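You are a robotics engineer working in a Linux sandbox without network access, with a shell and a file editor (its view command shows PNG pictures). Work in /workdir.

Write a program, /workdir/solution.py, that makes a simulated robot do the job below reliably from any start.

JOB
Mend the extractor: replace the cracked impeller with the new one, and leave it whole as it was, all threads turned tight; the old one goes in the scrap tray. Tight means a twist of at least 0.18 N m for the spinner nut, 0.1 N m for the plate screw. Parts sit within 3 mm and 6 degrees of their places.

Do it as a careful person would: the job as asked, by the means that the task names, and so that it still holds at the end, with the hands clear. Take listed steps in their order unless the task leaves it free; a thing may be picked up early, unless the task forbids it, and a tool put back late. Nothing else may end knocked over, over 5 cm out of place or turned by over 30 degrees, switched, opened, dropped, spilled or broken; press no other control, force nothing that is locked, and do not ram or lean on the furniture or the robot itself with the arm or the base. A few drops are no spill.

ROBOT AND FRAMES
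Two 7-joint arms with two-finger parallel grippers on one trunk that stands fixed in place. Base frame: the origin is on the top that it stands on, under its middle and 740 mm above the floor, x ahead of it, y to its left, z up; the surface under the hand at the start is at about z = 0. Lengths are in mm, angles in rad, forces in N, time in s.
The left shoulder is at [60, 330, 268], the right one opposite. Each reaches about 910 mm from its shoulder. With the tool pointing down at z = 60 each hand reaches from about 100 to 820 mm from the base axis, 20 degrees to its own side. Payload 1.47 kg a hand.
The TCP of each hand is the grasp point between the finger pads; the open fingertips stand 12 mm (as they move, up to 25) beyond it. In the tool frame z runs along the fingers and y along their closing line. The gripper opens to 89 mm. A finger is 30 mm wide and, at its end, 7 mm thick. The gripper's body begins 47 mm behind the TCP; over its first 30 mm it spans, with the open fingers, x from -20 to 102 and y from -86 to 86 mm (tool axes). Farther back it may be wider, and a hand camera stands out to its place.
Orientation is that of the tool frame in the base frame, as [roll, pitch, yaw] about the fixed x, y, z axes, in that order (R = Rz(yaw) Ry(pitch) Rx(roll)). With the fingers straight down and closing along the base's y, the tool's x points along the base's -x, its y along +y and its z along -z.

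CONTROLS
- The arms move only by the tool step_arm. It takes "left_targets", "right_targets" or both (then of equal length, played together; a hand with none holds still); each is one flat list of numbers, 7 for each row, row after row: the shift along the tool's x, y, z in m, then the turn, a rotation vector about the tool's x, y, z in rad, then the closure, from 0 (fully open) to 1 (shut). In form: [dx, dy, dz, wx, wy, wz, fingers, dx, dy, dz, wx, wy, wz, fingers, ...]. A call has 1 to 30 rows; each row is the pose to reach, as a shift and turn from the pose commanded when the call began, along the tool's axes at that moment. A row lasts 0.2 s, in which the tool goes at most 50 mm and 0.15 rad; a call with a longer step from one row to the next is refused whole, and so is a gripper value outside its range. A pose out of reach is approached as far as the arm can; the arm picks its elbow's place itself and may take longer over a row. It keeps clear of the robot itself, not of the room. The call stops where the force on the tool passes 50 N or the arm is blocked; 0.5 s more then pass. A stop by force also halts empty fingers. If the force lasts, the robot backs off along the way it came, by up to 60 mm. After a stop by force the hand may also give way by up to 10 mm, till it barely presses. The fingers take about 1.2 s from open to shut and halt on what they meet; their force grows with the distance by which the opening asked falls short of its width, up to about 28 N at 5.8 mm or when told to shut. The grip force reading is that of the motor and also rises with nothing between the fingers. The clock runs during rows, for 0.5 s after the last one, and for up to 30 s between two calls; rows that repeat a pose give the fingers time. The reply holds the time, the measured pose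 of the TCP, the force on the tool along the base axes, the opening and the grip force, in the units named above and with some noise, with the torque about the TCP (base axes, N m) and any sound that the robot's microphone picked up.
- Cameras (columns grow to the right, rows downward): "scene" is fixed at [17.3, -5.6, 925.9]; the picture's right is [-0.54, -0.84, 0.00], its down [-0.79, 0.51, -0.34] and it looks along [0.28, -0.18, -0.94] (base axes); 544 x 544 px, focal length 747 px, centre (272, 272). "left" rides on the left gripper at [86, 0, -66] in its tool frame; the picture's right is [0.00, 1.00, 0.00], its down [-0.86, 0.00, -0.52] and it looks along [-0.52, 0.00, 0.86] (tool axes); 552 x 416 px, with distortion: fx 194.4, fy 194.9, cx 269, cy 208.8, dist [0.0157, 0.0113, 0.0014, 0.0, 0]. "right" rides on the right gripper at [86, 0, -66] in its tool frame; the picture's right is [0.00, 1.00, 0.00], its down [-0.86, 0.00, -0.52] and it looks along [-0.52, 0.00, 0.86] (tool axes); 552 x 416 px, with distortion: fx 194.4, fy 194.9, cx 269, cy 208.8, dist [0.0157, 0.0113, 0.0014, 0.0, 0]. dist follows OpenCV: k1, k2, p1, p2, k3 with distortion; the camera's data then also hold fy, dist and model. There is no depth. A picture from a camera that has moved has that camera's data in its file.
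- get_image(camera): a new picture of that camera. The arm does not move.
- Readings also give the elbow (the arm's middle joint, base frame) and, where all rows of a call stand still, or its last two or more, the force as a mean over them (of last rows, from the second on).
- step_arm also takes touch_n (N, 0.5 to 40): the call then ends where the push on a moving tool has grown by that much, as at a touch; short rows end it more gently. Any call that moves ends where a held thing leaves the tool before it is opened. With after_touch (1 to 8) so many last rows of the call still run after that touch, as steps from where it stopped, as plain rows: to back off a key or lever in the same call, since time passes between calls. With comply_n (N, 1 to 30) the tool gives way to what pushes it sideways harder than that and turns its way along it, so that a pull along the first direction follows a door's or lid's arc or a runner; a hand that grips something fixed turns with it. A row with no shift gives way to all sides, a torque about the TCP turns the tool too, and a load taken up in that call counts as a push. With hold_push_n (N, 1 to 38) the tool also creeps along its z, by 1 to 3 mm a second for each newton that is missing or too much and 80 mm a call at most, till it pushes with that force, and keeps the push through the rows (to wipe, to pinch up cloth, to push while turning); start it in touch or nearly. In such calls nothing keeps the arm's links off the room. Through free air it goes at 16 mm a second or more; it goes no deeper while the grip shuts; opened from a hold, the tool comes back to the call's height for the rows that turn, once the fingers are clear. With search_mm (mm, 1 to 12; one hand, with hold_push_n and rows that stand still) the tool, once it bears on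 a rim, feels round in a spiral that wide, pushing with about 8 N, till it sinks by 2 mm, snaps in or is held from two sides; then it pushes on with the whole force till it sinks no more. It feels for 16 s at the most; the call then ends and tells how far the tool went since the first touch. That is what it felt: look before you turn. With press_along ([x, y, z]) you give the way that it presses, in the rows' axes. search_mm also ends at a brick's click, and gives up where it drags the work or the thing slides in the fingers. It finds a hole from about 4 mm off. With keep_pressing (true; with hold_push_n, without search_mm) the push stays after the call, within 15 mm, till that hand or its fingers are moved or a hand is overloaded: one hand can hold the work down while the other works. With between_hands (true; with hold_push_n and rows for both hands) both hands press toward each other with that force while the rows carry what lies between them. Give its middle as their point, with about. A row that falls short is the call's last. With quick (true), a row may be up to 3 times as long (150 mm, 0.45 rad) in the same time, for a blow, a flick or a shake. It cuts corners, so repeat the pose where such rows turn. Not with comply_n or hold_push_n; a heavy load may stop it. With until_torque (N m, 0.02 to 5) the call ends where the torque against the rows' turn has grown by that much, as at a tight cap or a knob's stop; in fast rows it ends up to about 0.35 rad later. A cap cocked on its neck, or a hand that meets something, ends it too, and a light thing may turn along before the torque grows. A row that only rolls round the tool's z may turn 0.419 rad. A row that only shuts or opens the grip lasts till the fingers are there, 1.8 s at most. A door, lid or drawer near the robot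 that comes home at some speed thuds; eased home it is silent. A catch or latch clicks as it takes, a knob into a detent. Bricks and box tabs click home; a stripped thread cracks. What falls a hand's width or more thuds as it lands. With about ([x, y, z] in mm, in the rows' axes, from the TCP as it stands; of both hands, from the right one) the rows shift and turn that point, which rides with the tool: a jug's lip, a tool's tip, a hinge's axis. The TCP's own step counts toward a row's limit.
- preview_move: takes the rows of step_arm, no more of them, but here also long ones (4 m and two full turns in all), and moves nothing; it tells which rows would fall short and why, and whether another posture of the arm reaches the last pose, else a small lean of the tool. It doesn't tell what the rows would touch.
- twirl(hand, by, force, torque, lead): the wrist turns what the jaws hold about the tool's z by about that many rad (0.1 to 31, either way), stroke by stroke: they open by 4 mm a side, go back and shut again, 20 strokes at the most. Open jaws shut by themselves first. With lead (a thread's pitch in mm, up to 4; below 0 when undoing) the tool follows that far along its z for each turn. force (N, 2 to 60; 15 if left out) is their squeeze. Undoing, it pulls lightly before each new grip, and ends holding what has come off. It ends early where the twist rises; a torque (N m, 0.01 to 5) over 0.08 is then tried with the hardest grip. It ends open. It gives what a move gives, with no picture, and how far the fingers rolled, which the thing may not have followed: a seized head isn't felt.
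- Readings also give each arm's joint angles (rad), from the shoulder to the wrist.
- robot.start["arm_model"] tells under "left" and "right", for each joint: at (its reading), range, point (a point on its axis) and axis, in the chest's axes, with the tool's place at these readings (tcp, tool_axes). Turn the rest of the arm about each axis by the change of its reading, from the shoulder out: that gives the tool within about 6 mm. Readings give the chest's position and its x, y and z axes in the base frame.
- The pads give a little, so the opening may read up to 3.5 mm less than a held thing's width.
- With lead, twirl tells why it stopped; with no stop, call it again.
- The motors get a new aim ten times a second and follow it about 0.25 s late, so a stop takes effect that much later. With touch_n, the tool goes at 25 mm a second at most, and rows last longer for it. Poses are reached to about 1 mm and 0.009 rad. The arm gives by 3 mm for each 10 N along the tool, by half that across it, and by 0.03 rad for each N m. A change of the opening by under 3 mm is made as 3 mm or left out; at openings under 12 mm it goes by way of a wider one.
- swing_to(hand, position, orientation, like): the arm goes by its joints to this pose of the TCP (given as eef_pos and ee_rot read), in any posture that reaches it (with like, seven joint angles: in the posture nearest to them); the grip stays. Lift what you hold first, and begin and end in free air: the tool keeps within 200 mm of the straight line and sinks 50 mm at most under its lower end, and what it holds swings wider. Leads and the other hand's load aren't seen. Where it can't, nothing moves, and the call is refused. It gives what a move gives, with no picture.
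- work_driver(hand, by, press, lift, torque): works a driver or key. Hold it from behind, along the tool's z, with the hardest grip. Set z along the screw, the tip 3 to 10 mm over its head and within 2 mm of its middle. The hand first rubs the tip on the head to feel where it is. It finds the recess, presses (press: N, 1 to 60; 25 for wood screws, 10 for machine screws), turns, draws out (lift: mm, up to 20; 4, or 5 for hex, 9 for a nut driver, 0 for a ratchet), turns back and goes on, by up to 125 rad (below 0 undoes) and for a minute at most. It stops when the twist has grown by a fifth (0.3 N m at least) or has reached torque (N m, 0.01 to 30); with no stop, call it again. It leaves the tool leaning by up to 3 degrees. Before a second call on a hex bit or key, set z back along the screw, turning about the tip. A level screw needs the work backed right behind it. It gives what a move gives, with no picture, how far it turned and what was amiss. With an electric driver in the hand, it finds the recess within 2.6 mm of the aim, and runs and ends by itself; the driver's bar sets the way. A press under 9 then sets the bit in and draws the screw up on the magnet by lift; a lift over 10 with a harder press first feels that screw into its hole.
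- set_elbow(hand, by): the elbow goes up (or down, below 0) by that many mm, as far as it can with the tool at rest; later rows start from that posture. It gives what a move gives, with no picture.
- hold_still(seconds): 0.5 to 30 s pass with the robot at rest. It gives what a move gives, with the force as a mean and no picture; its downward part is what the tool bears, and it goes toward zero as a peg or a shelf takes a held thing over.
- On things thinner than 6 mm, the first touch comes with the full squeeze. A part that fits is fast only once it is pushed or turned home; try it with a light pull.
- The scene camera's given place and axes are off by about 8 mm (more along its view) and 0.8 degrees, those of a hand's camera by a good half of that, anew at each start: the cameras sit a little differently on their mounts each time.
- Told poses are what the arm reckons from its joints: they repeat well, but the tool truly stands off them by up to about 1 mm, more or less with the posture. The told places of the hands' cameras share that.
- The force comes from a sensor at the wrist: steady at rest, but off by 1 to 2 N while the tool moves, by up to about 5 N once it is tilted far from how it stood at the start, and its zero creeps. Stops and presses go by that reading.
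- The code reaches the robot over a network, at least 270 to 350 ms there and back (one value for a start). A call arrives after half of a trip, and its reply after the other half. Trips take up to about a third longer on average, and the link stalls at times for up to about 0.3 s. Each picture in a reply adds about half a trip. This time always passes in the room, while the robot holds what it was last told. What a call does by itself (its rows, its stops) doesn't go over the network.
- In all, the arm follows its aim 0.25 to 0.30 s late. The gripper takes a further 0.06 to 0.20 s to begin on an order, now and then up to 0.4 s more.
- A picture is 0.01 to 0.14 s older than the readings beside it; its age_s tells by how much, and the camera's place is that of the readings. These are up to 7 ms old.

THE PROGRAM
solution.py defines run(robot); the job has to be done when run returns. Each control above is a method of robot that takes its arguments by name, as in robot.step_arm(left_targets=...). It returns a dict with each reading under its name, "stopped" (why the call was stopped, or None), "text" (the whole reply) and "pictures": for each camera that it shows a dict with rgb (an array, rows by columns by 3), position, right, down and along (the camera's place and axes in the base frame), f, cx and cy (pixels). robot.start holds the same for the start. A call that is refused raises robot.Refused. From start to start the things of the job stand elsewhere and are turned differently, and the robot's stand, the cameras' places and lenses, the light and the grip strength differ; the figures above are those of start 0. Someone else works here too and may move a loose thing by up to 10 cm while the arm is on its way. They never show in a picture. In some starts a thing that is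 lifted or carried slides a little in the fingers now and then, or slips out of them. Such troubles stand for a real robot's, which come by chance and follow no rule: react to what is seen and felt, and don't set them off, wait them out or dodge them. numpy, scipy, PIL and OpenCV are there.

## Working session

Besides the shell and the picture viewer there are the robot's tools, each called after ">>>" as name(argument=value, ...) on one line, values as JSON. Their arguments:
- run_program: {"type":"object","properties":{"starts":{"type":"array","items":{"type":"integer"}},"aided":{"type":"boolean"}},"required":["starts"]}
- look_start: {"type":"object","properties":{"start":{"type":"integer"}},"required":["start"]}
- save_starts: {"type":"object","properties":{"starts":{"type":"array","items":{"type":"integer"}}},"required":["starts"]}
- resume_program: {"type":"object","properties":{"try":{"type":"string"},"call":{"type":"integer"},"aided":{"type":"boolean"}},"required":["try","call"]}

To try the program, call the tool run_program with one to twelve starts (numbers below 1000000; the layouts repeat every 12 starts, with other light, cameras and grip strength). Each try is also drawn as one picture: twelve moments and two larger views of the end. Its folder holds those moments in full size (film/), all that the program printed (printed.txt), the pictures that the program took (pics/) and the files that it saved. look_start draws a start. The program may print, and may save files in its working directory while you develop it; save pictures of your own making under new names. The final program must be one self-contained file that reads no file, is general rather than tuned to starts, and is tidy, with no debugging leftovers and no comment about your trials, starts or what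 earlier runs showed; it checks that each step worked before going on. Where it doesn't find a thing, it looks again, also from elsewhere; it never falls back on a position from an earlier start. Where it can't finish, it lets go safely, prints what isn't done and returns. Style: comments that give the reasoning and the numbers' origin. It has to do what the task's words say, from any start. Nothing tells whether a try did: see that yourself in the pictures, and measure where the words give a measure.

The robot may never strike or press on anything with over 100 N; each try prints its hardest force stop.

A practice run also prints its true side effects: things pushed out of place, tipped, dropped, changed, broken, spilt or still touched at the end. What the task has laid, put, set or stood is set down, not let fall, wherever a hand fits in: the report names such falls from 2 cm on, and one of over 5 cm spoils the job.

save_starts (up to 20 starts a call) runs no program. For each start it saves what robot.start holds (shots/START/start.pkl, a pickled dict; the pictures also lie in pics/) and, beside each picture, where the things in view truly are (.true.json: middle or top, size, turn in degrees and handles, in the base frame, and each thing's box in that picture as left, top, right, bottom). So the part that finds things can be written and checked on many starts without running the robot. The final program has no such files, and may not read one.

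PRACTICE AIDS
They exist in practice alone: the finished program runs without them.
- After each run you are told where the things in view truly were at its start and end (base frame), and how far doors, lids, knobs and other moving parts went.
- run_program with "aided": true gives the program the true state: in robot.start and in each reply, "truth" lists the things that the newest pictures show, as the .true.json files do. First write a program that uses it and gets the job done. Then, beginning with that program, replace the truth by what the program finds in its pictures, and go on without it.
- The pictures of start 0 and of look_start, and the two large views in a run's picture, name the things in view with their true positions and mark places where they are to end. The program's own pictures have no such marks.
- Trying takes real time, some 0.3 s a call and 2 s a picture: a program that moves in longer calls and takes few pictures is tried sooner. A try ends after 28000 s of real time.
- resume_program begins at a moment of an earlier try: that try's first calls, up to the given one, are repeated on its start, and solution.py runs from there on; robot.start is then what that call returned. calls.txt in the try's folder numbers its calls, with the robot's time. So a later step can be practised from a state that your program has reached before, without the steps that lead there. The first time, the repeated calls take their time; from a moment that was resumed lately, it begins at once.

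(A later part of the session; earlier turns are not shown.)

View /workdir/v1.png

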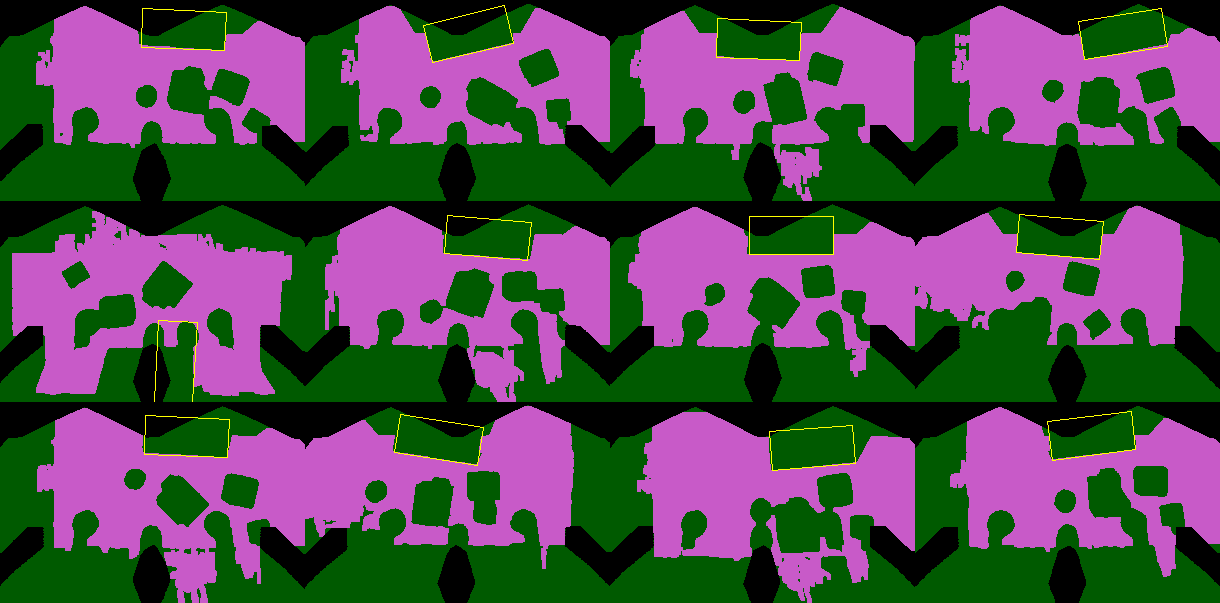

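View /workdir/v2.png

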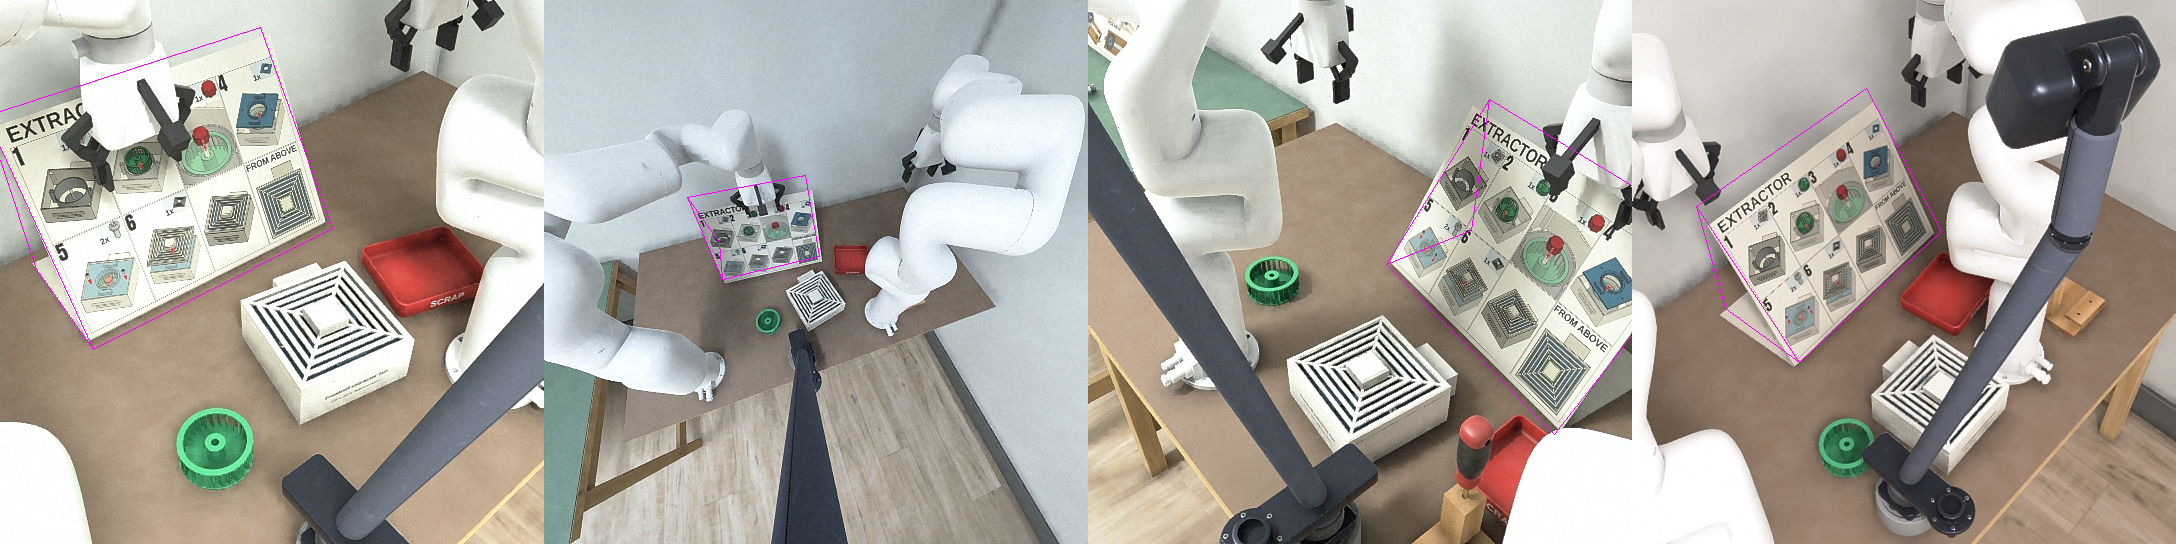

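```bash
cd /workdir; ls; ls src dev runs | head -80; cat src/a_geo.py src/b_see.py
```

```text
dev
lay.py
m6l.npy
m6r.npy
m_scene.png
mont.py
p.sh
pics
runs
shots
solution.py
src
start0
t.py
tab.py
v1.png
v2.png
dev:
all0.py
cam0.py
e1.py
e10.py
e11.py
e12.py
e13.py
e14.py
e15.py
e16.py
e17.py
e18.py
e19.py
e2.py
e20.py
e21.py
e22.py
e23.py
e24.py
e25.py
e3.py
e4.py
e5.py
e6.py
e7.py
e8.py
e9.py
fit0.py
h.py
kin0.py
lib0.py

runs:
002_start4
004_start0
006_start6
007_start6
008_start6
009_start6
010_start6
011_start6
012_start6
013_start6
014_start6
015_start6
016_start6
017_start6
018_start6
019_start6
020_start6
021_start6
022_start6
023_start6
024_start6
025_start6
026_start6
027_start6
028_start6
029_start6
030_start6
031_start6
032_start12
032_start13
032_start14
032_start15
032_start16
032_start17
032_start18
032_start19
032_start20
032_start21
032_start22
032_start23

src:
a_geo.py
b_see.py
c_parts.py
d_room.py
"""Mends the extractor fan: grille, plate screws, plate, spinner nut and cracked impeller come
off, the new impeller goes on, and everything goes back in the reverse order.

Lengths are in mm, angles in rad, forces in N, torques in N m.
A tool pose is [x, y, z, yaw, lean x, lean y]: the fingers point down, the hand's camera stands
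toward the azimuth yaw, and the wrist is then tipped toward (lean x, lean y) by that vector's
length. A thing's pose is [x, y, z, yaw] of the middle of its underside.
"""
import cv2
import numpy as np
from scipy import ndimage
from scipy.optimize import least_squares
from scipy.spatial import cKDTree
from scipy.spatial.distance import cdist
from scipy.spatial.transform import Rotation

QUARTER = np.pi / 2
OPEN = 89.0
FLIP = np.diag([1.0, -1.0, -1.0])  # from a pose's axes (z up) to the tool's (z along the fingers)


class Trouble(Exception):
    """A step did not work."""


# ---------------------------------------------------------------------------------- geometry

def wrap(angle, period=2 * np.pi):
    return (angle + period / 2) % period - period / 2


def heading(angle):
    return np.array([np.cos(angle), np.sin(angle)])


def pose(xy, z, yaw, lean=(0.0, 0.0)):
    return np.array([xy[0], xy[1], z, yaw, lean[0], lean[1]], float)


def at_height(p, z):
    p = np.array(p, float)
    p[..., 2] = z
    return p


def tipping(lean):
    """Rotations that tip the vertical toward each lean vector."""
    flat = np.reshape(lean, (-1, 2))
    turns = Rotation.from_rotvec(np.c_[-flat[:, 1], flat[:, 0], np.zeros(len(flat))])
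    return turns.as_matrix().reshape(np.shape(lean)[:-1] + (3, 3))


def frame(p):
    """The axes of one pose or many, as columns, with z up."""
    c, s = np.cos(p[..., 3]), np.sin(p[..., 3])
    o = np.zeros_like(c)
    return tipping(p[..., 4:6]) @ np.stack([c, -s, o, s, c, o, o, o, o + 1], -1).reshape(c.shape + (3, 3))


def pose_of(position, axes, near_yaw):
    """The pose with these axes; of the yaws a full turn apart, the one nearest near_yaw."""
    lean = axes[:2, 2] / np.sinc(np.arccos(np.clip(axes[2, 2], -1, 1)) / np.pi)
    x = tipping(lean).T @ axes[:, 0]
    return pose(position, position[2], near_yaw + wrap(np.arctan2(x[1], x[0]) - near_yaw), lean)


def place(p, points):
    """Points given in the axes of pose p, in the base frame."""
    return p[:3] + np.asarray(points, float) @ frame(p).T


def compose(a, b):
    """Pose b, given in the axes of pose a, in the base frame."""
    return pose_of(place(a, b[:3]), frame(a) @ frame(b), a[3] + b[3])


def inverse(p):
    return pose_of(-p[:3] @ frame(p), frame(p).T, -p[3])


def line(a, b, step=30.0, turn=0.13):
    """Poses from a (left out) to b, at most step mm and turn rad apart."""
    d = b - a
    n = max(1, np.linalg.norm(d[:3]) / step, np.linalg.norm(d[3:]) / turn)
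    n = int(np.ceil(n - 1e-9))
    return a + d * np.arange(1, n + 1)[:, None] / n


def polyline(points, step=30.0, turn=0.13):
    return np.vstack([line(a, b, step, turn) for a, b in zip(points[:-1], points[1:])])


# ---------------------------------------------------------------------------------- the parts

class Edge:
    """Points on a visible edge of a part, with their outward normals, in the part's axes.

    With a width it is a bright strip of that width, else a step down in the colour channel.
    Where the camera stands outside a side wall, the outline runs along the wall's foot instead.
    """

    def __init__(self, outline, channel, width=0.0, foot=None):
        self.points, self.normals = outline
        self.channel, self.width = channel, width
        self.foot = None if foot is None else foot[0]


def square(half, z, count=12):
    t, one = np.linspace(-0.85, 0.85, count), np.ones(count)
    unit = np.vstack([np.c_[one, t], np.c_[t, one], np.c_[-one, t], np.c_[t, -one]])
    return np.c_[unit * half, np.full(4 * count, z)], np.c_[np.trunc(unit), np.zeros(4 * count)]


def ring(radius, z, centre=(0.0, 0.0), count=36):
    normals = np.c_[heading(np.arange(count) * 2 * np.pi / count).T, np.zeros(count)]
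    return normals * radius + [centre[0], centre[1], z], normals


def mirrored(points, normal):
    """These points and their mirror images across the x axis, all with one normal."""
    points, normals = np.array(points, float), np.tile(np.array(normal, float), (len(points), 1))
    return np.vstack([points, points * [1, -1, 1]]), np.vstack([normals, normals * [1, -1, 1]])


class Part:
    """A thing's shape and, once it is known, its pose.

    half, height: the box around it, with more boxes (x, y, half x, half y, top) in extra;
    period: the turn after which its edges look the same (0: round);
    grip: height of the TCP over its underside, its width there, and the opening to come in with.
    """

    def __init__(self, name, half, height, period, edges, grip=(0, 0, 0), extra=()):
        self.name, self.half, self.height = name, np.broadcast_to(half, 2), height
        self.period, self.edges = period, edges
        self.grip_height, self.grip_width, self.opening = grip
        self.boxes = [(0, 0, *self.half, height), *extra]
        outline = square(self.half, 0, 8)[0] if period else ring(self.half[0], 0, count=12)[0]
        corners = [(x, y, 0) for x in (-self.half[0], self.half[0]) for y in (-self.half[1], self.half[1])]
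        self.outline = np.vstack([outline, corners]) if period else outline
        self.pose = None


# ---------------------------------------------------------------------------------- pictures

# Mixes of red, green and blue in which each part stands out from the table and its neighbours.
CHANNELS = {"white": (0.1, 0.4, 0.5), "dark": (-0.4, -0.4, -0.2), "red": (1.0, -1.0, 0.0),
            "green": (-0.6, 1.0, 0.0), "blue": (-1.0, 0.2, 0.8), "wood": (-0.1, 1.1, -1.0)}


def finger_reach(width):
    """How far the fingertips stand beyond the TCP: they swing on 52 mm links."""
    return np.sqrt(52.0 ** 2 - ((width - 20) / 2) ** 2) - 26.75


class View:
    """One picture of a hand camera. mount is that camera's shared, calibrated mounting error."""

    def __init__(self, picture, tool, width, mount):
        self.rgb = picture["rgb"].astype(np.float32)
        self.told_origin = np.array(picture["position"], float)
        self.told_axes = np.array([picture["right"], picture["down"], picture["along"]], float).T
        self.focal = np.array([picture["f"], picture.get("fy", picture["f"])])
        self.centre = np.array([picture["cx"], picture["cy"]])
        self.dist = np.array(picture.get("dist", np.zeros(5)), float)
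        self.tool, self.mount, self.planes = tool, mount, {}

        # The fingers, their links and the gripper's body (from 27 mm behind the TCP) hide the rest.
        clear = np.ones(self.rgb.shape[:2], np.uint8)
        inner, tip = width / 2 - 1, -finger_reach(width) - 1
        for side in (-1, 1):
            for outline in (((inner, tip), (inner + 9, tip), (inner, 25), (inner + 17, 25)),
                            ((inner, 8), (inner + 26, 8), (inner - 8, 45), (inner + 50, 45))):
                corners = [(x, side * y, z) for x in (-17, 17) for y, z in outline]
                pixels = self.project(place(tool, corners), np.zeros(6))
                cv2.fillConvexPoly(clear, cv2.convexHull(pixels.astype(np.int32)), 0)
        clear[int(self.project(place(tool, (0, 0, 38)), np.zeros(6))[1]):] = 0
        self.clear = cv2.erode(clear, np.ones((11, 11), np.uint8), borderValue=0)

    def hide(self, points):
        """Leaves out what lies behind the hull of these points."""
        hull = cv2.convexHull(self.project(points).astype(np.int32))
        cv2.fillConvexPoly(self.clear, hull, 0)
        cv2.polylines(self.clear, [hull], True, 0, 11)

    def camera(self, mount=None):
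        mount = self.mount if mount is None else mount
        return (self.told_origin + self.told_axes @ mount[:3],
                self.told_axes @ Rotation.from_rotvec(mount[3:]).as_matrix())

    def project(self, points, mount=None):
        origin, axes = self.camera(mount)
        c = (np.asarray(points) - origin) @ axes
        depth = np.maximum(c[..., 2], 0.3 * np.abs(c[..., :2]).max(-1) + 1e-6)  # keeps what is behind outside
        x, y = c[..., 0] / depth, c[..., 1] / depth
        k1, k2, p1, p2, k3 = self.dist
        r2 = x * x + y * y
        gain = 1 + r2 * (k1 + r2 * (k2 + r2 * k3))
        return self.centre + self.focal * np.stack([x * gain + 2 * p1 * x * y + p2 * (r2 + 2 * x * x),
                                                    y * gain + 2 * p2 * x * y + p1 * (r2 + 2 * y * y)], -1)

    def plane(self, channel):
        if channel not in self.planes:
            self.planes[channel] = self.rgb @ np.float32(CHANNELS[channel])
        return self.planes[channel]

    def sample(self, image, pixels):
        pixels = np.asarray(pixels, np.float32)
        flat = pixels.reshape(-1, pixels.shape[-2], 2)
        return cv2.remap(image, flat, None, cv2.INTER_LINEAR).reshape(pixels.shape[:-1] + image.shape[2:])

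    def sees(self, pixels):
        return self.sample(self.clear, pixels) > 0

    def trace(self, edge, points, normals, reach):
        """Seeks the edge within reach pixels across each expected point.

        Returns the pixels found, the directions sought in, which were in view and which showed it.
        """
        pixels = self.project(points)
        along = self.project(points + np.cross(normals, [0, 0, 1])) - pixels
        along /= np.linalg.norm(along, axis=1, keepdims=True) + 1e-9
        across = along[:, ::-1] * [1, -1]
        scale = np.sum((self.project(points + normals) - pixels) * across, 1)
        across *= np.sign(scale)[:, None]
        steps = np.arange(-reach, reach + 0.1, 0.25)

        def drop(offset):
            def profile(shift):
                spots = pixels[:, None] + (steps + (offset + shift)[:, None])[..., None] * across[:, None]
                return sum(self.sample(self.plane(edge.channel), spots + a * along[:, None]) for a in (-1.5, 0, 1.5))
            return (profile(-0.75) - profile(0.75)) / 3

        half = edge.width * np.abs(scale) / 2
        strength = np.maximum(drop(half), 0)
        if edge.width:
            strength = np.sqrt(strength * np.maximum(-drop(-half), 0))
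        strength = ndimage.gaussian_filter1d(strength, 2, axis=1, mode="nearest")
        best = strength.argmax(1)
        inside = np.clip(best, 1, len(steps) - 2)
        before, peak, after = (strength[np.arange(len(points)), inside + k] for k in (-1, 0, 1))
        fine = np.clip((before - after) / (2 * (before - 2 * peak + after) - 1e-6), -1, 1)
        found = pixels + (steps[inside] + 0.25 * fine)[:, None] * across
        visible = self.sees(pixels)
        return found, across, visible, visible & (best == inside) & (peak > 5)  # 5: above the grain


def grid(centre, half, cell, z):
    """A level grid of points; rows run along y, columns along x."""
    half = np.broadcast_to(half, 2)
    x, y = (centre[k] + cell * np.arange(-(half[k] // cell), half[k] // cell + 1) for k in (0, 1))
    return np.stack(np.broadcast_arrays(x[None], y[:, None], float(z)), -1)


def stencil(edge_list, yaw, cell):
    """What the edges look like from straight above: +1 on their bright side, -1 on the dark one."""
    band = 2.5 * cell
    size = int((max(np.linalg.norm(e.points[:, :2], axis=1).max() + e.width for e in edge_list) + band) / cell) + 1
    spots = grid((0, 0), size * cell, cell, 0) @ frame(pose((0, 0), 0, yaw))
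    image = np.zeros(spots.shape[:2], np.float32)
    for edge in edge_list:
        apart, nearest = cKDTree(edge.points[:, :2]).query(spots[..., :2])
        out = np.sum((spots - edge.points[nearest]) * edge.normals[nearest], -1)
        if edge.width:
            out = np.abs(out) - edge.width / 2
        spacing = np.linalg.norm(edge.points[1] - edge.points[0])
        near = (np.abs(out) < band) & (apart < band + edge.width / 2 + spacing / 2)
        image[near] = np.clip(-2 * out[near] / cell, -1, 1)
    used = image != 0
    image[used] -= image[used].mean()
    return image / np.linalg.norm(image), used.astype(np.float32)


def search(views, part, z, centre, half):
    """The best match for a part that stands at height z, within half of centre: (pose, score).

    Each picture is laid flat at the height of the part's first edge and correlated with the
    stencil. Only a real part lies at the same place in all of them; the leaflet's prints do not.
    """
    level = part.edges[0].points[0, 2]
    edge_list = [e for e in part.edges if abs(e.points[0, 2] - level) < 3]
    cell = float(np.clip(part.half[0] / 18, 1, 2.5 if len(edge_list) > 1 or part.edges[0].width else 4))
    spots = grid(centre, np.add(half, 1.5 * part.half[0]), cell, z + level)
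    yaws = np.arange(0, part.period, 0.06) if part.period else [0.0]
    stencils = [stencil(edge_list, yaw, cell) for yaw in yaws]
    used = np.max([u for _, u in stencils], 0)
    scores, turns = [], []
    for view in views:
        pixels = view.project(spots)
        seen = view.sees(pixels)
        flat = view.sample(view.plane(edge_list[0].channel), pixels)
        flat = np.where(seen, flat - np.median(flat[seen]) if seen.any() else 0, 0).astype(np.float32)
        mean, power = (cv2.filter2D(f, -1, used / used.sum()) for f in (flat, flat * flat))
        spread = np.sqrt(np.maximum(power - mean * mean, 0) + 10 ** 2)  # 10: less is no contrast
        match = np.array([cv2.filter2D(flat, -1, s) / np.sqrt(u.sum()) for s, u in stencils]) / spread
        scores.append(match.max(0))
        turns.append(match.argmax(0))
    # Uncalibrated cameras are off by up to 12 mm each.
    slack = np.ones((2 * int(12 / cell) + 1,) * 2, np.uint8)
    scores = np.array(scores) * np.all(np.abs(spots[..., :2] - centre[:2]) <= half, -1)
    votes = sum(cv2.dilate(np.maximum(s, 0) ** 3, slack) for s in scores)
    scores *= cv2.dilate(np.uint8(votes >= votes.max()), slack)
    k, row, column = np.unravel_index(scores.argmax(), scores.shape)
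    return pose(spots[row, column], z, yaws[turns[k][row, column]]), float(scores[k, row, column])


# How far each of a pose's six numbers may be off before a fit (0: it is taken as known).
STANDING = np.array([20, 20, 0, 0.3, 0, 0])
ANY_HEIGHT = np.array([20, 20, 20, 0.3, 0, 0])
MOUNTING = np.array([5, 5, 5, 0.01, 0.01, 0.01])  # as far as the cameras are said to be off


def fit(views, part, guess, doubt=STANDING, reach=6.0, calibrate=False):
    """Fits the part's edges to the pictures: (pose, share of the points in view that agree).

    doubt is given in the guess's own axes, reach in pixels. With calibrate, the mounting error
    of the camera that took the pictures is fitted too, and stored.
    """
    doubt = np.r_[doubt * [1, 1, 1, part.period > 0, 1, 1], MOUNTING * calibrate]
    free = doubt > 0
    now = np.r_[np.zeros(6), views[0].mount]
    axes = frame(guess)

    def misses(values):
        trial = now.copy()
        trial[free] = values
        return np.concatenate([
            np.sum((view.project(guess[:3] + place(trial, points) @ axes.T, trial[6:] if calibrate else None)
                    - found) * across, 1) for view, points, found, across in matches])

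    for pixels in (reach, max(0.6 * reach, 3), 3, 2.5):
        at, matches, in_view = compose(guess, now[:6]), [], 0
        for view in views:
            eye = (view.camera()[0] - at[:3]) @ frame(at)
            rows = []
            for edge in part.edges:
                points = edge.points
                if edge.foot is not None:
                    outside = np.sum((eye - points) * edge.normals, 1) > 0
                    points = np.where(outside[:, None], edge.foot, points)
                found, across, visible, good = view.trace(edge, place(at, points), edge.normals @ frame(at).T, pixels)
                rows.append((points[good], found[good], across[good]))
                in_view += visible.sum()
            matches.append((view, *map(np.vstack, zip(*rows))))
        if sum(len(m[1]) for m in matches) < 8:
            return guess.copy(), 0.0
        now[free] = least_squares(lambda v: np.r_[misses(v), v / doubt[free]], now[free], loss="cauchy",
                                  f_scale=pixels / 6, x_scale=doubt[free], max_nfev=15).x
        if calibrate:
            views[0].mount[:] = now[6:]
    return compose(guess, now[:6]), float(np.sum(np.abs(misses(now[free])) < 1.2) / in_view)
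```

```bash
cd /workdir; cat src/c_parts.py src/d_room.py; cat dev/h.py
```

```text
# Measures of the extractor and its driver, taken from close pictures and by touch.
# Heights are those of a part's underside over the table when it is in its place.
IMPELLER_Z, NUT_Z, PLATE_Z, GRILLE_Z, DRIVER_Z, TRAY_FLOOR = 12.0, 42.0, 52.0, 57.7, 12.0, 4.0
PLATE_TOP, SHAFT_TOP, RIM, SPOUT_TOP, POST_TOP = 56.0, 54.0, 62.0, 52.0, 85.0
SPOUT = (22.0, 97.0, 35.0, 17.0, SPOUT_TOP)  # on the housing's +y side
SCREWS = ((61.2, 0.0), (-61.2, 0.0))
SCREW_TOP, SCREW_RECESS, SCREW_PITCH, SCREW_TURNS = 60.0, 3.0, 1.0, 6.0  # top: of a tight screw's head
NUT_PITCH, NUT_TURNS = 1.25, 6.4
BORE = (-33.0, 27.5)  # the driver's place in its stand


def make_parts():
    louvres = [Edge(square(half, 15.8), "white", 6.0) for half in (63.05, 51.7, 40.3, 29.1)]
    # The driver's edges are those of its red cap and collar, on the flat (+x) that faces the camera.
    handle = [Edge(mirrored([(15.6, y, 189.4) for y in (5.5, 7, 8.5)], (1, 0, 0)), "red"),
              Edge(mirrored([(10.3, y, 125.2) for y in (1, 3, 5)], (-1, 0, 0)), "red"),
              Edge(mirrored([(9.0, y, 103.0) for y in (1, 2.5, 4)], (1, 0, 0)), "red"),
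              Edge(mirrored([(x, 14.8, 197.0) for x in (2, 5, 8)], (0, 1, 0)), "red"),
              Edge(mirrored([(3.0, 11.9, z) for z in (108, 112)], (0, 1, 0)), "red")]
    return [
        Part("housing", 80, RIM, QUARTER, [Edge(square(78, RIM, 20), "white", 4.0)], extra=[SPOUT]),
        Part("grille", 80, 32, QUARTER, louvres + [Edge(square(21, 31, 6), "white")], (43, 42, 62)),
        Part("plate", 75.5, 15, QUARTER, [Edge(square(75.5, 4, 20), "blue", foot=square(75.5, 0, 20))],
             (20.5, 82, OPEN)),
        Part("nut", 14, 20, 0, [Edge(ring(13, 17), "red", foot=ring(14, 0))], (30, 27.6, 44)),
        Part("old impeller", 44, 34, 0, [Edge(ring(39.75, 34), "white", 8.5)], (38, 23.3, 38)),
        Part("new impeller", 44, 34, 0, [Edge(ring(39.75, 34), "green", 8.5)], (38, 23.3, 38)),
        Part("tray", (75, 65), 30, np.pi, [Edge(square((75, 65), 30), "red", foot=square((72, 62), 0))]),
        Part("stand", (55, 47.5), 32, np.pi, [Edge(square((55, 47.5), 12), "wood", foot=square((55, 47.5), 0))],
             extra=[(*BORE, 18, 18, POST_TOP)]),
        Part("driver", 17, 205, QUARTER, handle, (172, 29.6, 55)),
    ]


# ---------------------------------------------------------------------------------- the room

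MAP = grid((160, 0), (500, 760), 5, 0)  # all of the table that a hand can reach
EASEL = (210.0, 193.0, 265.0)  # the leaflet's easel: half width, depth, height


def table_map(views):
    """Which cells of MAP show bare table, and which were seen at all.

    The table's colour is the commonest one ahead of the robot. Ratios of colours stay the same
    in shadow, and tell it from the floor's lighter wood, the stand and everything white.
    """
    ahead = (MAP[..., 0] > 100) & (MAP[..., 0] < 340) & (np.abs(MAP[..., 1]) < 450)
    bare, seen = np.zeros(MAP.shape[:2]), np.zeros(MAP.shape[:2])
    for view in views:
        pixels = view.project(MAP)
        visible = view.sees(pixels)
        log = np.log(view.sample(cv2.GaussianBlur(view.rgb, (0, 0), 1.2), pixels) + 5)
        colour = np.stack([log[..., 0] - log[..., 1], log[..., 1] - log[..., 2], log[..., 1]], -1)
        off = colour - np.median(colour[visible & ahead], 0)
        bare += visible & np.all(np.abs(off - [0.01, 0.01, -0.3]) < [0.055, 0.08, 0.75], -1)
        seen += visible
    table = ndimage.binary_opening(bare >= np.maximum(0.3 * seen, 1), np.ones((4, 4)))
    labels, _ = ndimage.label(table)
    return np.isin(labels, labels[ahead & table]), seen > 0


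def find_easel(table, seen):
    """The middle of the easel's front foot, with yaw pointing to its back, and the match's score.

    In the table map it is the one straight-edged blank of its width with table on three sides.
    """
    signs = np.where(table, -1, 1).astype(np.float32) * seen
    spots = grid((0, 0), 260, 5, 0)
    best = (0.0, None)
    for yaw in np.arange(0, 2 * np.pi, 0.04):
        x, y = np.moveaxis(np.abs((spots @ frame(pose((0, 0), 0, yaw)))[..., :2] - [40, 0]), -1, 0)
        inside = (x < 40) & (y < EASEL[0])
        front = ~inside & (y < EASEL[0]) & (x < 70) & (spots[..., :2] @ heading(yaw) < 0)
        ends = (x < 40) & (y >= EASEL[0]) & (y < EASEL[0] + 40)
        shape = inside / inside.sum() - 0.6 * front / front.sum() - 0.4 * ends / ends.sum()
        match = cv2.filter2D(signs, -1, shape.astype(np.float32) / 2, borderType=cv2.BORDER_CONSTANT)
        cell = np.unravel_index(match.argmax(), match.shape)
        if match[cell] > best[0]:
            best = (float(match[cell]), pose(MAP[cell], 0, yaw))
    return best[1], best[0]


def hand_balls(width):
    """Balls (x, y, height over the TCP, radius) that fill the hand, its camera and the wrist."""
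    side, tip = width / 2, 15 - finger_reach(width)
    return np.array([(0, s * y, z, r) for s in (-1, 1) for y, z, r in
                     ((side, tip, 15), (side + 8, 22, 16), (side + 22, 47, 22), (34, 85, 32))]
                    + [(0, 0, 78, 42), (0, 0, 125, 48), (0, 0, 175, 48), (0, 0, 235, 52),
                       (86, 0, 70, 22), (60, 0, 108, 18)], float)


def arm_balls(arm, poses, width):
    """Centres (pose, ball, xyz) and radii of balls on the hand and the forearm, and the arm's slack.

    The slack is how far each pose lies inside the arm's range, in mm or the like. The wrist
    stands 247 over the TCP and 76 toward the shoulder; upper arm and forearm are 298 and 351
    long, and the elbow's stop keeps the wrist 100 from the shoulder.
    """
    axes, hand = frame(poses), hand_balls(width)
    up = axes[..., 2]
    wrist = poses[:, :3] + 247 * up
    out = (wrist - arm.shoulder) * [1, 1, 0]
    radius = np.linalg.norm(out, axis=1)
    out /= radius[:, None] + 1e-9
    azimuth = np.arctan2(out[:, 1], out[:, 0])
    wrist -= 76 * (out - np.sum(out * up, 1, keepdims=True) * up)
    offset = wrist - arm.shoulder
    span = np.linalg.norm(offset, axis=1)
    rise = (np.arctan2(offset[:, 2], np.sum(offset * out, 1))
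            + np.arccos(np.clip((298 ** 2 + span ** 2 - 351 ** 2) / (2 * 298 * span), -1, 1)))
    elbow = arm.shoulder + 298 * (np.cos(rise)[:, None] * out + np.sin(rise)[:, None] * [0, 0, 1])
    forearm = wrist[:, None] + np.linspace(0, 1, 5)[:, None] * (elbow - wrist)[:, None]
    centres = np.concatenate([poses[:, None, :3] + hand[:, :3] @ axes.transpose(0, 2, 1), forearm], 1)
    twist = np.abs(poses[:, 3] - azimuth)
    slack = np.min([640 - span, span - 98, radius - 90, 100 * (3.3 - twist), 100 * (2.7 - np.abs(azimuth))], 0)
    return centres, np.r_[hand[:, 3], np.full(5, 58.0)], slack


def rod_distance(points, a, b):
    a, along = np.array(a, float), np.subtract(b, a)
    t = np.clip((points - a) @ along / (along @ along), 0, 1)
    return np.linalg.norm(points - a - t[..., None] * along, axis=-1)


class Room:
    """Everything that a hand or its load must keep clear of."""

    def __init__(self, arms, parts):
        self.arms, self.parts = arms, parts
        self.easel = self.table = None
        self.sides = (-np.inf, np.inf)

    def distance(self, points, near=None):
        """From points to the nearest fixture or part, but for held parts and those stacked at near."""
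        gaps = []
        boxes = [(pose((0, 0), 0, 0), (-22, 0, 84, 45, 112))]  # the foot and plate of the robot's mast
        for part in self.parts:
            held = any(arm.load is part for arm in self.arms)
            if part.pose is not None and not held and (near is None or np.hypot(*(part.pose - near[:6])[:2]) > 30):
                boxes += [(part.pose, box) for box in part.boxes]
        for at, (x, y, half_x, half_y, top) in boxes:
            flat = points[..., :2] - at[:2]
            out = np.stack([np.abs(flat @ heading(at[3]) - x) - half_x,
                            np.abs(flat @ heading(at[3] + QUARTER) - y) - half_y, points[..., 2] - at[2] - top])
            gaps.append(np.linalg.norm(np.maximum(out, 0), axis=0) + np.minimum(out.max(0), 0))
        if self.easel is not None:
            half, depth, height = EASEL
            flat = points[..., :2] - self.easel[:2]
            back, aside = flat @ heading(self.easel[3]), flat @ heading(self.easel[3] + QUARTER)
            over = (points[..., 2] * depth - back * height) / np.hypot(depth, height)
            gaps.append(np.max([np.abs(aside) - half, over, -back, points[..., 2] - height], 0) - 5)
        gaps.append(rod_distance(points, (0, 0, 100), (-150, 0, 800)) - 24)  # the mast's pole
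        gaps += [rod_distance(points, arm.shoulder * [1, 1, 0], arm.shoulder + [0, 0, 20]) - 66 for arm in self.arms]
        gaps += [points[..., 1] - self.sides[0], self.sides[1] - points[..., 1]]  # a wall may stand there
        return np.min(gaps, 0)

    def clearance(self, arm, poses, width, near=None, other_at=None, with_load=False):
        """How much room the arm has in each pose; other_at is where the other arm will then be."""
        poses = np.atleast_2d(poses)
        centres, radii, slack = arm_balls(arm, poses, width)
        if with_load and arm.load is not None:
            outline = place(arm.held, arm.load.outline)
            centres = np.concatenate([poses[:, None, :3] + outline @ frame(poses).transpose(0, 2, 1), centres], 1)
            radii = np.r_[np.zeros(len(outline)), radii]
        other = arm.other
        theirs, sizes, _ = arm_balls(other, (other.aim if other_at is None else other_at)[None], other.opening)
        between = cdist(centres.reshape(-1, 3), theirs[0]) - sizes
        gaps = np.minimum(self.distance(centres, near), between.min(1).reshape(centres.shape[:2])) - radii
        return np.minimum(gaps.min(1), slack)

    def routes(self, arm, goal, width):
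        """Clear ways to the goal as lists of corners, the quickest first; low ones for a load."""
        start = arm.aim
        margin = min(12.0, self.clearance(arm, [start, goal], width, with_load=True).min() - 1)
        top = max(start[2], goal[2])
        levels = [top] + [z for z in np.arange(100, 420, 40.0) if z > top + 10]
        ways = [[start, goal], [start, at_height(start, goal[2]), goal], [start, at_height(goal, start[2]), goal]]
        widest = max(abs(start[1]), abs(goal[1]), 330)
        for z in levels:
            ends = at_height(start, z), at_height(goal, z)
            ways.append([start, *ends, goal])
            for x in (150, 230, 310, 390):
                for y in np.arange(-480.0, 481, 80):
                    if abs(y) <= widest:
                        for yaw in ((start[3] + goal[3]) / 2, arm.azimuth((x, y))):
                            ways.append([start, ends[0], pose((x, y), z, yaw), ends[1], goal])

        def cost(way):
            steps = np.diff(way, axis=0)
            rows = np.maximum(np.linalg.norm(steps[:, :3], axis=1) / 40, np.linalg.norm(steps[:, 3:], axis=1) / 0.14)
            return np.sum(rows + 1.5 * (rows > 0)) + (way[1][2] / 15 if arm.load is not None and len(way) > 3 else 0)

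        for way in sorted(ways, key=cost):
            if self.clearance(arm, way, width, with_load=True).min() >= margin:
                if self.clearance(arm, polyline(way, 15, 0.15), width, with_load=True).min() >= margin:
                    yield way

    def free_spots(self, arm, part, near):
        """Places on bare table for the part, within easy reach of the arm, nearest to near first."""
        size = np.linalg.norm(part.outline, axis=1).max()
        room = ndimage.distance_transform_edt(np.pad(self.table, 1))[1:-1, 1:-1][::4, ::4] * 5
        spots = MAP[::4, ::4]
        room = np.minimum(room, self.distance(spots))
        reach = np.linalg.norm(spots[..., :2] - arm.shoulder[:2], axis=-1)
        spots = spots[(room > max(size + 10, 60)) & (reach > 220) & (reach < 620) & (spots[..., 0] > 80)]
        return spots[np.argsort(np.linalg.norm(spots[:, :2] - near[:2], axis=1))]


import sys,glob,pickle,json,time
import numpy as np, cv2
np.set_printoptions(precision=2, suppress=True, linewidth=220)
def shots(run,start=None):
    return pickle.load(open(sorted(glob.glob(f'/workdir/runs/{run:03d}_start{start if start is not None else "*"}/shots.pkl'))[0],'rb'))
def save(fn,ims,cols):
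    ims=[np.dstack([i]*3) if i.ndim==2 else i for i in ims]
    h=max(i.shape[0] for i in ims);w=max(i.shape[1] for i in ims)
    W=np.zeros((h*((len(ims)+cols-1)//cols),w*cols,3),np.uint8)
    for k,i in enumerate(ims): W[h*(k//cols):h*(k//cols)+i.shape[0],w*(k%cols):w*(k%cols)+i.shape[1]]=np.clip(i,0,255)
    cv2.imwrite(fn,W[...,::-1])
def truth(S,name):
    for P in S:
        for t in P.get('truth') or []:
            if t['name']==name and 'centre' in t: return np.r_[t['centre'],t['yaw']]
def src(*names):
    for n in names: exec(compile(open(glob.glob(f'/workdir/src/{n}*.py')[0]).read(),n,'exec'),globals())
def view(P,mount=None):
    o=np.array(P['position']);C=np.array([P['right'],P['down'],P['along']]).T
    a=np.arctan2(.52,.854); M=np.array([[0,1,0],[-np.cos(a),0,-np.sin(a)],[-np.sin(a),0,np.cos(a)]]).T
    tool=P['pose'] if 'pose' in P else pose_of(P['p'],P['R']@FLIP,0)
    return View(P,tool,P['w'],np.zeros(6) if mount is None else mount)
def draw(v,part,p,scale=2,box=None):
    im=cv2.resize(v.rgb.astype(np.uint8),None,fx=scale,fy=scale,interpolation=cv2.INTER_CUBIC)
    im[cv2.resize(v.clear,None,fx=scale,fy=scale)==0,2]=255
    eye=(v.camera()[0]-p[:3])@frame(p); allp=[]
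    for e in part.edges:
        pts=e.points
        if e.foot is not None: pts=np.where((np.sum((eye-pts)*e.normals,1)>0)[:,None],e.foot,pts)
        uv=(v.project(place(p,pts))+.5)*scale-.5; allp.append(uv)
        for q in uv: cv2.circle(im,(int(q[0]*8),int(q[1]*8)),10,(255,0,255),-1,cv2.LINE_AA,3)
    if box:
        c=np.vstack(allp).mean(0); im=cv2.getRectSubPix(im,(box,box),(float(c[0]),float(c[1])))
    return im
def fake(tool,w=89,rgb=None):
    a=np.arctan2(.52,.854); M=np.array([[0,1,0],[-np.cos(a),0,-np.sin(a)],[-np.sin(a),0,np.cos(a)]]).T
    R=frame(tool)@FLIP; C=R@M
    P=dict(rgb=np.zeros((416,552,3),np.uint8) if rgb is None else rgb,position=tool[:3]+R@[86.4,0,-66.6],right=C[:,0],down=C[:,1],along=C[:,2],f=194.4,fy=194.9,cx=269,cy=208.8,dist=[0.0157,0.0113,0.0014,0,0])
    return View(P,tool,w,np.zeros(6))
def unproject(v,uv):
    K=np.array([[v.focal[0],0,v.centre[0]],[0,v.focal[1],v.centre[1]],[0,0,1]]); o,C=v.camera()
    xy=cv2.undistortPoints(np.array(uv,float).reshape(-1,1,2),K,v.dist).reshape(-1,2); d=np.c_[xy,np.ones(len(xy))]@C.T
    return o,d
def onplane(v,uv,p,axis,val):
    o,d=unproject(v,uv); F=frame(p); o=(o-p[:3])@F; d=d@F
    return o+d*((val-o[axis])/d[:,axis])[:,None]
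def flat(v,p,z,half,cell):
    G=grid((0,0),half,cell,z); return v.sample(v.rgb,v.project(place(p,G)))[::-1]
```

```bash
cd /workdir; sed -n '/^class Arm/,$p' runs/032_start12/solution.py; cat p.sh; ls runs/032_start12
```

```text
class Arm:
    """Turns absolute poses into the relative rows of step_arm and keeps the readings."""

    def __init__(self, robot, name):
        self.robot, self.name, self.reply = robot, name, robot.start
        model = robot.start["arm_model"][name]
        self.shoulder = np.add(robot.start["chest position"], model["point"][0])
        # Which way round the wrist is wound shows only in the last joint's reading.
        offset = self.read("eef_pos") - self.shoulder
        wound = np.arctan2(offset[1], offset[0]) - model["axis"][0][2] * self.read("joint angles")[6]
        self.aim = pose((0, 0), 0, wound)
        self.aim = self.pose
        self.closure = 0.0
        self.mount = np.zeros(6)
        self.load = None

    def read(self, key):
        return np.array(self.reply[f"{self.name}_{key}"], float)

    @property
    def pose(self):
        frame = Rotation.from_euler("xyz", self.read("ee_rot")).as_matrix()
        return pose_of(self.read("eef_pos"), frame, self.aim[3])

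    @property
    def width(self):
        return float(self.read("grip_width"))

    def rows(self, poses):
        start = axes(self.aim)
        shifts = (poses[:, :3] - self.aim[:3]) @ start / 1000
        turns = Rotation.from_matrix(start.T @ axes(poses)).as_rotvec()
        # A rotation vector flips at half a turn; the rows must run on through it.
        flipped = turns[:, 2] * (poses[:, 3] - self.aim[3]) > 1
        turns[flipped] *= 1 - 2 * np.pi / np.linalg.norm(turns[flipped], axis=1, keepdims=True)
        return np.c_[shifts, turns, np.full(len(poses), self.closure)].ravel().tolist()

    def play(self, poses, **options):
        poses = np.atleast_2d(poses)
        for first in range(0, len(poses), 30):
            part = poses[first:first + 30]
            self.reply = self.robot.step_arm(**{self.name + "_targets": self.rows(part)}, **options)
            self.aim = part[-1].copy()
            if self.reply["stopped"]:
                self.aim = self.pose
                break
        return self.reply["stopped"]

import pickle,time
np.set_printoptions(precision=3, suppress=True, linewidth=200)
def run(robot):
    arms=sorted([Arm(robot,'right'),Arm(robot,'left')],key=lambda a:abs(a.aim[1]))
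    shots=[]
    def pic(a,tag):
        r=robot.get_image(camera=a.name); P=dict(r['pictures'][a.name]); P.update(cam=a.name,p=a.pose[:3],R=axes(a.pose),pose=a.pose,w=a.width,truth=r.get('truth'),tag=tag); shots.append(P)
    for k,a in enumerate(arms):
        s=np.sign(a.shoulder[1])
        V=[pose((290,80*s),360,-.5*s),pose((250,430*s),360,.6*s),pose((300,330*s),360,0)]
        if k: V=[V[1],V[0],V[2]]
        pts=[a.aim,at_height(a.aim,max(a.aim[2],330))]
        for v in V:
            a.play(polyline(pts+[v],45,.145)); pts=[a.aim]; print(a.name,a.reply['clock'],a.pose-a.aim,a.reply['stopped']); pic(a,'survey')
    pickle.dump(shots,open('shots.pkl','wb'))
cut -c1-${2:-230} $(ls -d /workdir/runs/* | tail -1)/printed.txt | head -${1:-1000}
calls.txt
film
film.png
pics
printed.txt
shots.pkl
solution.py
```

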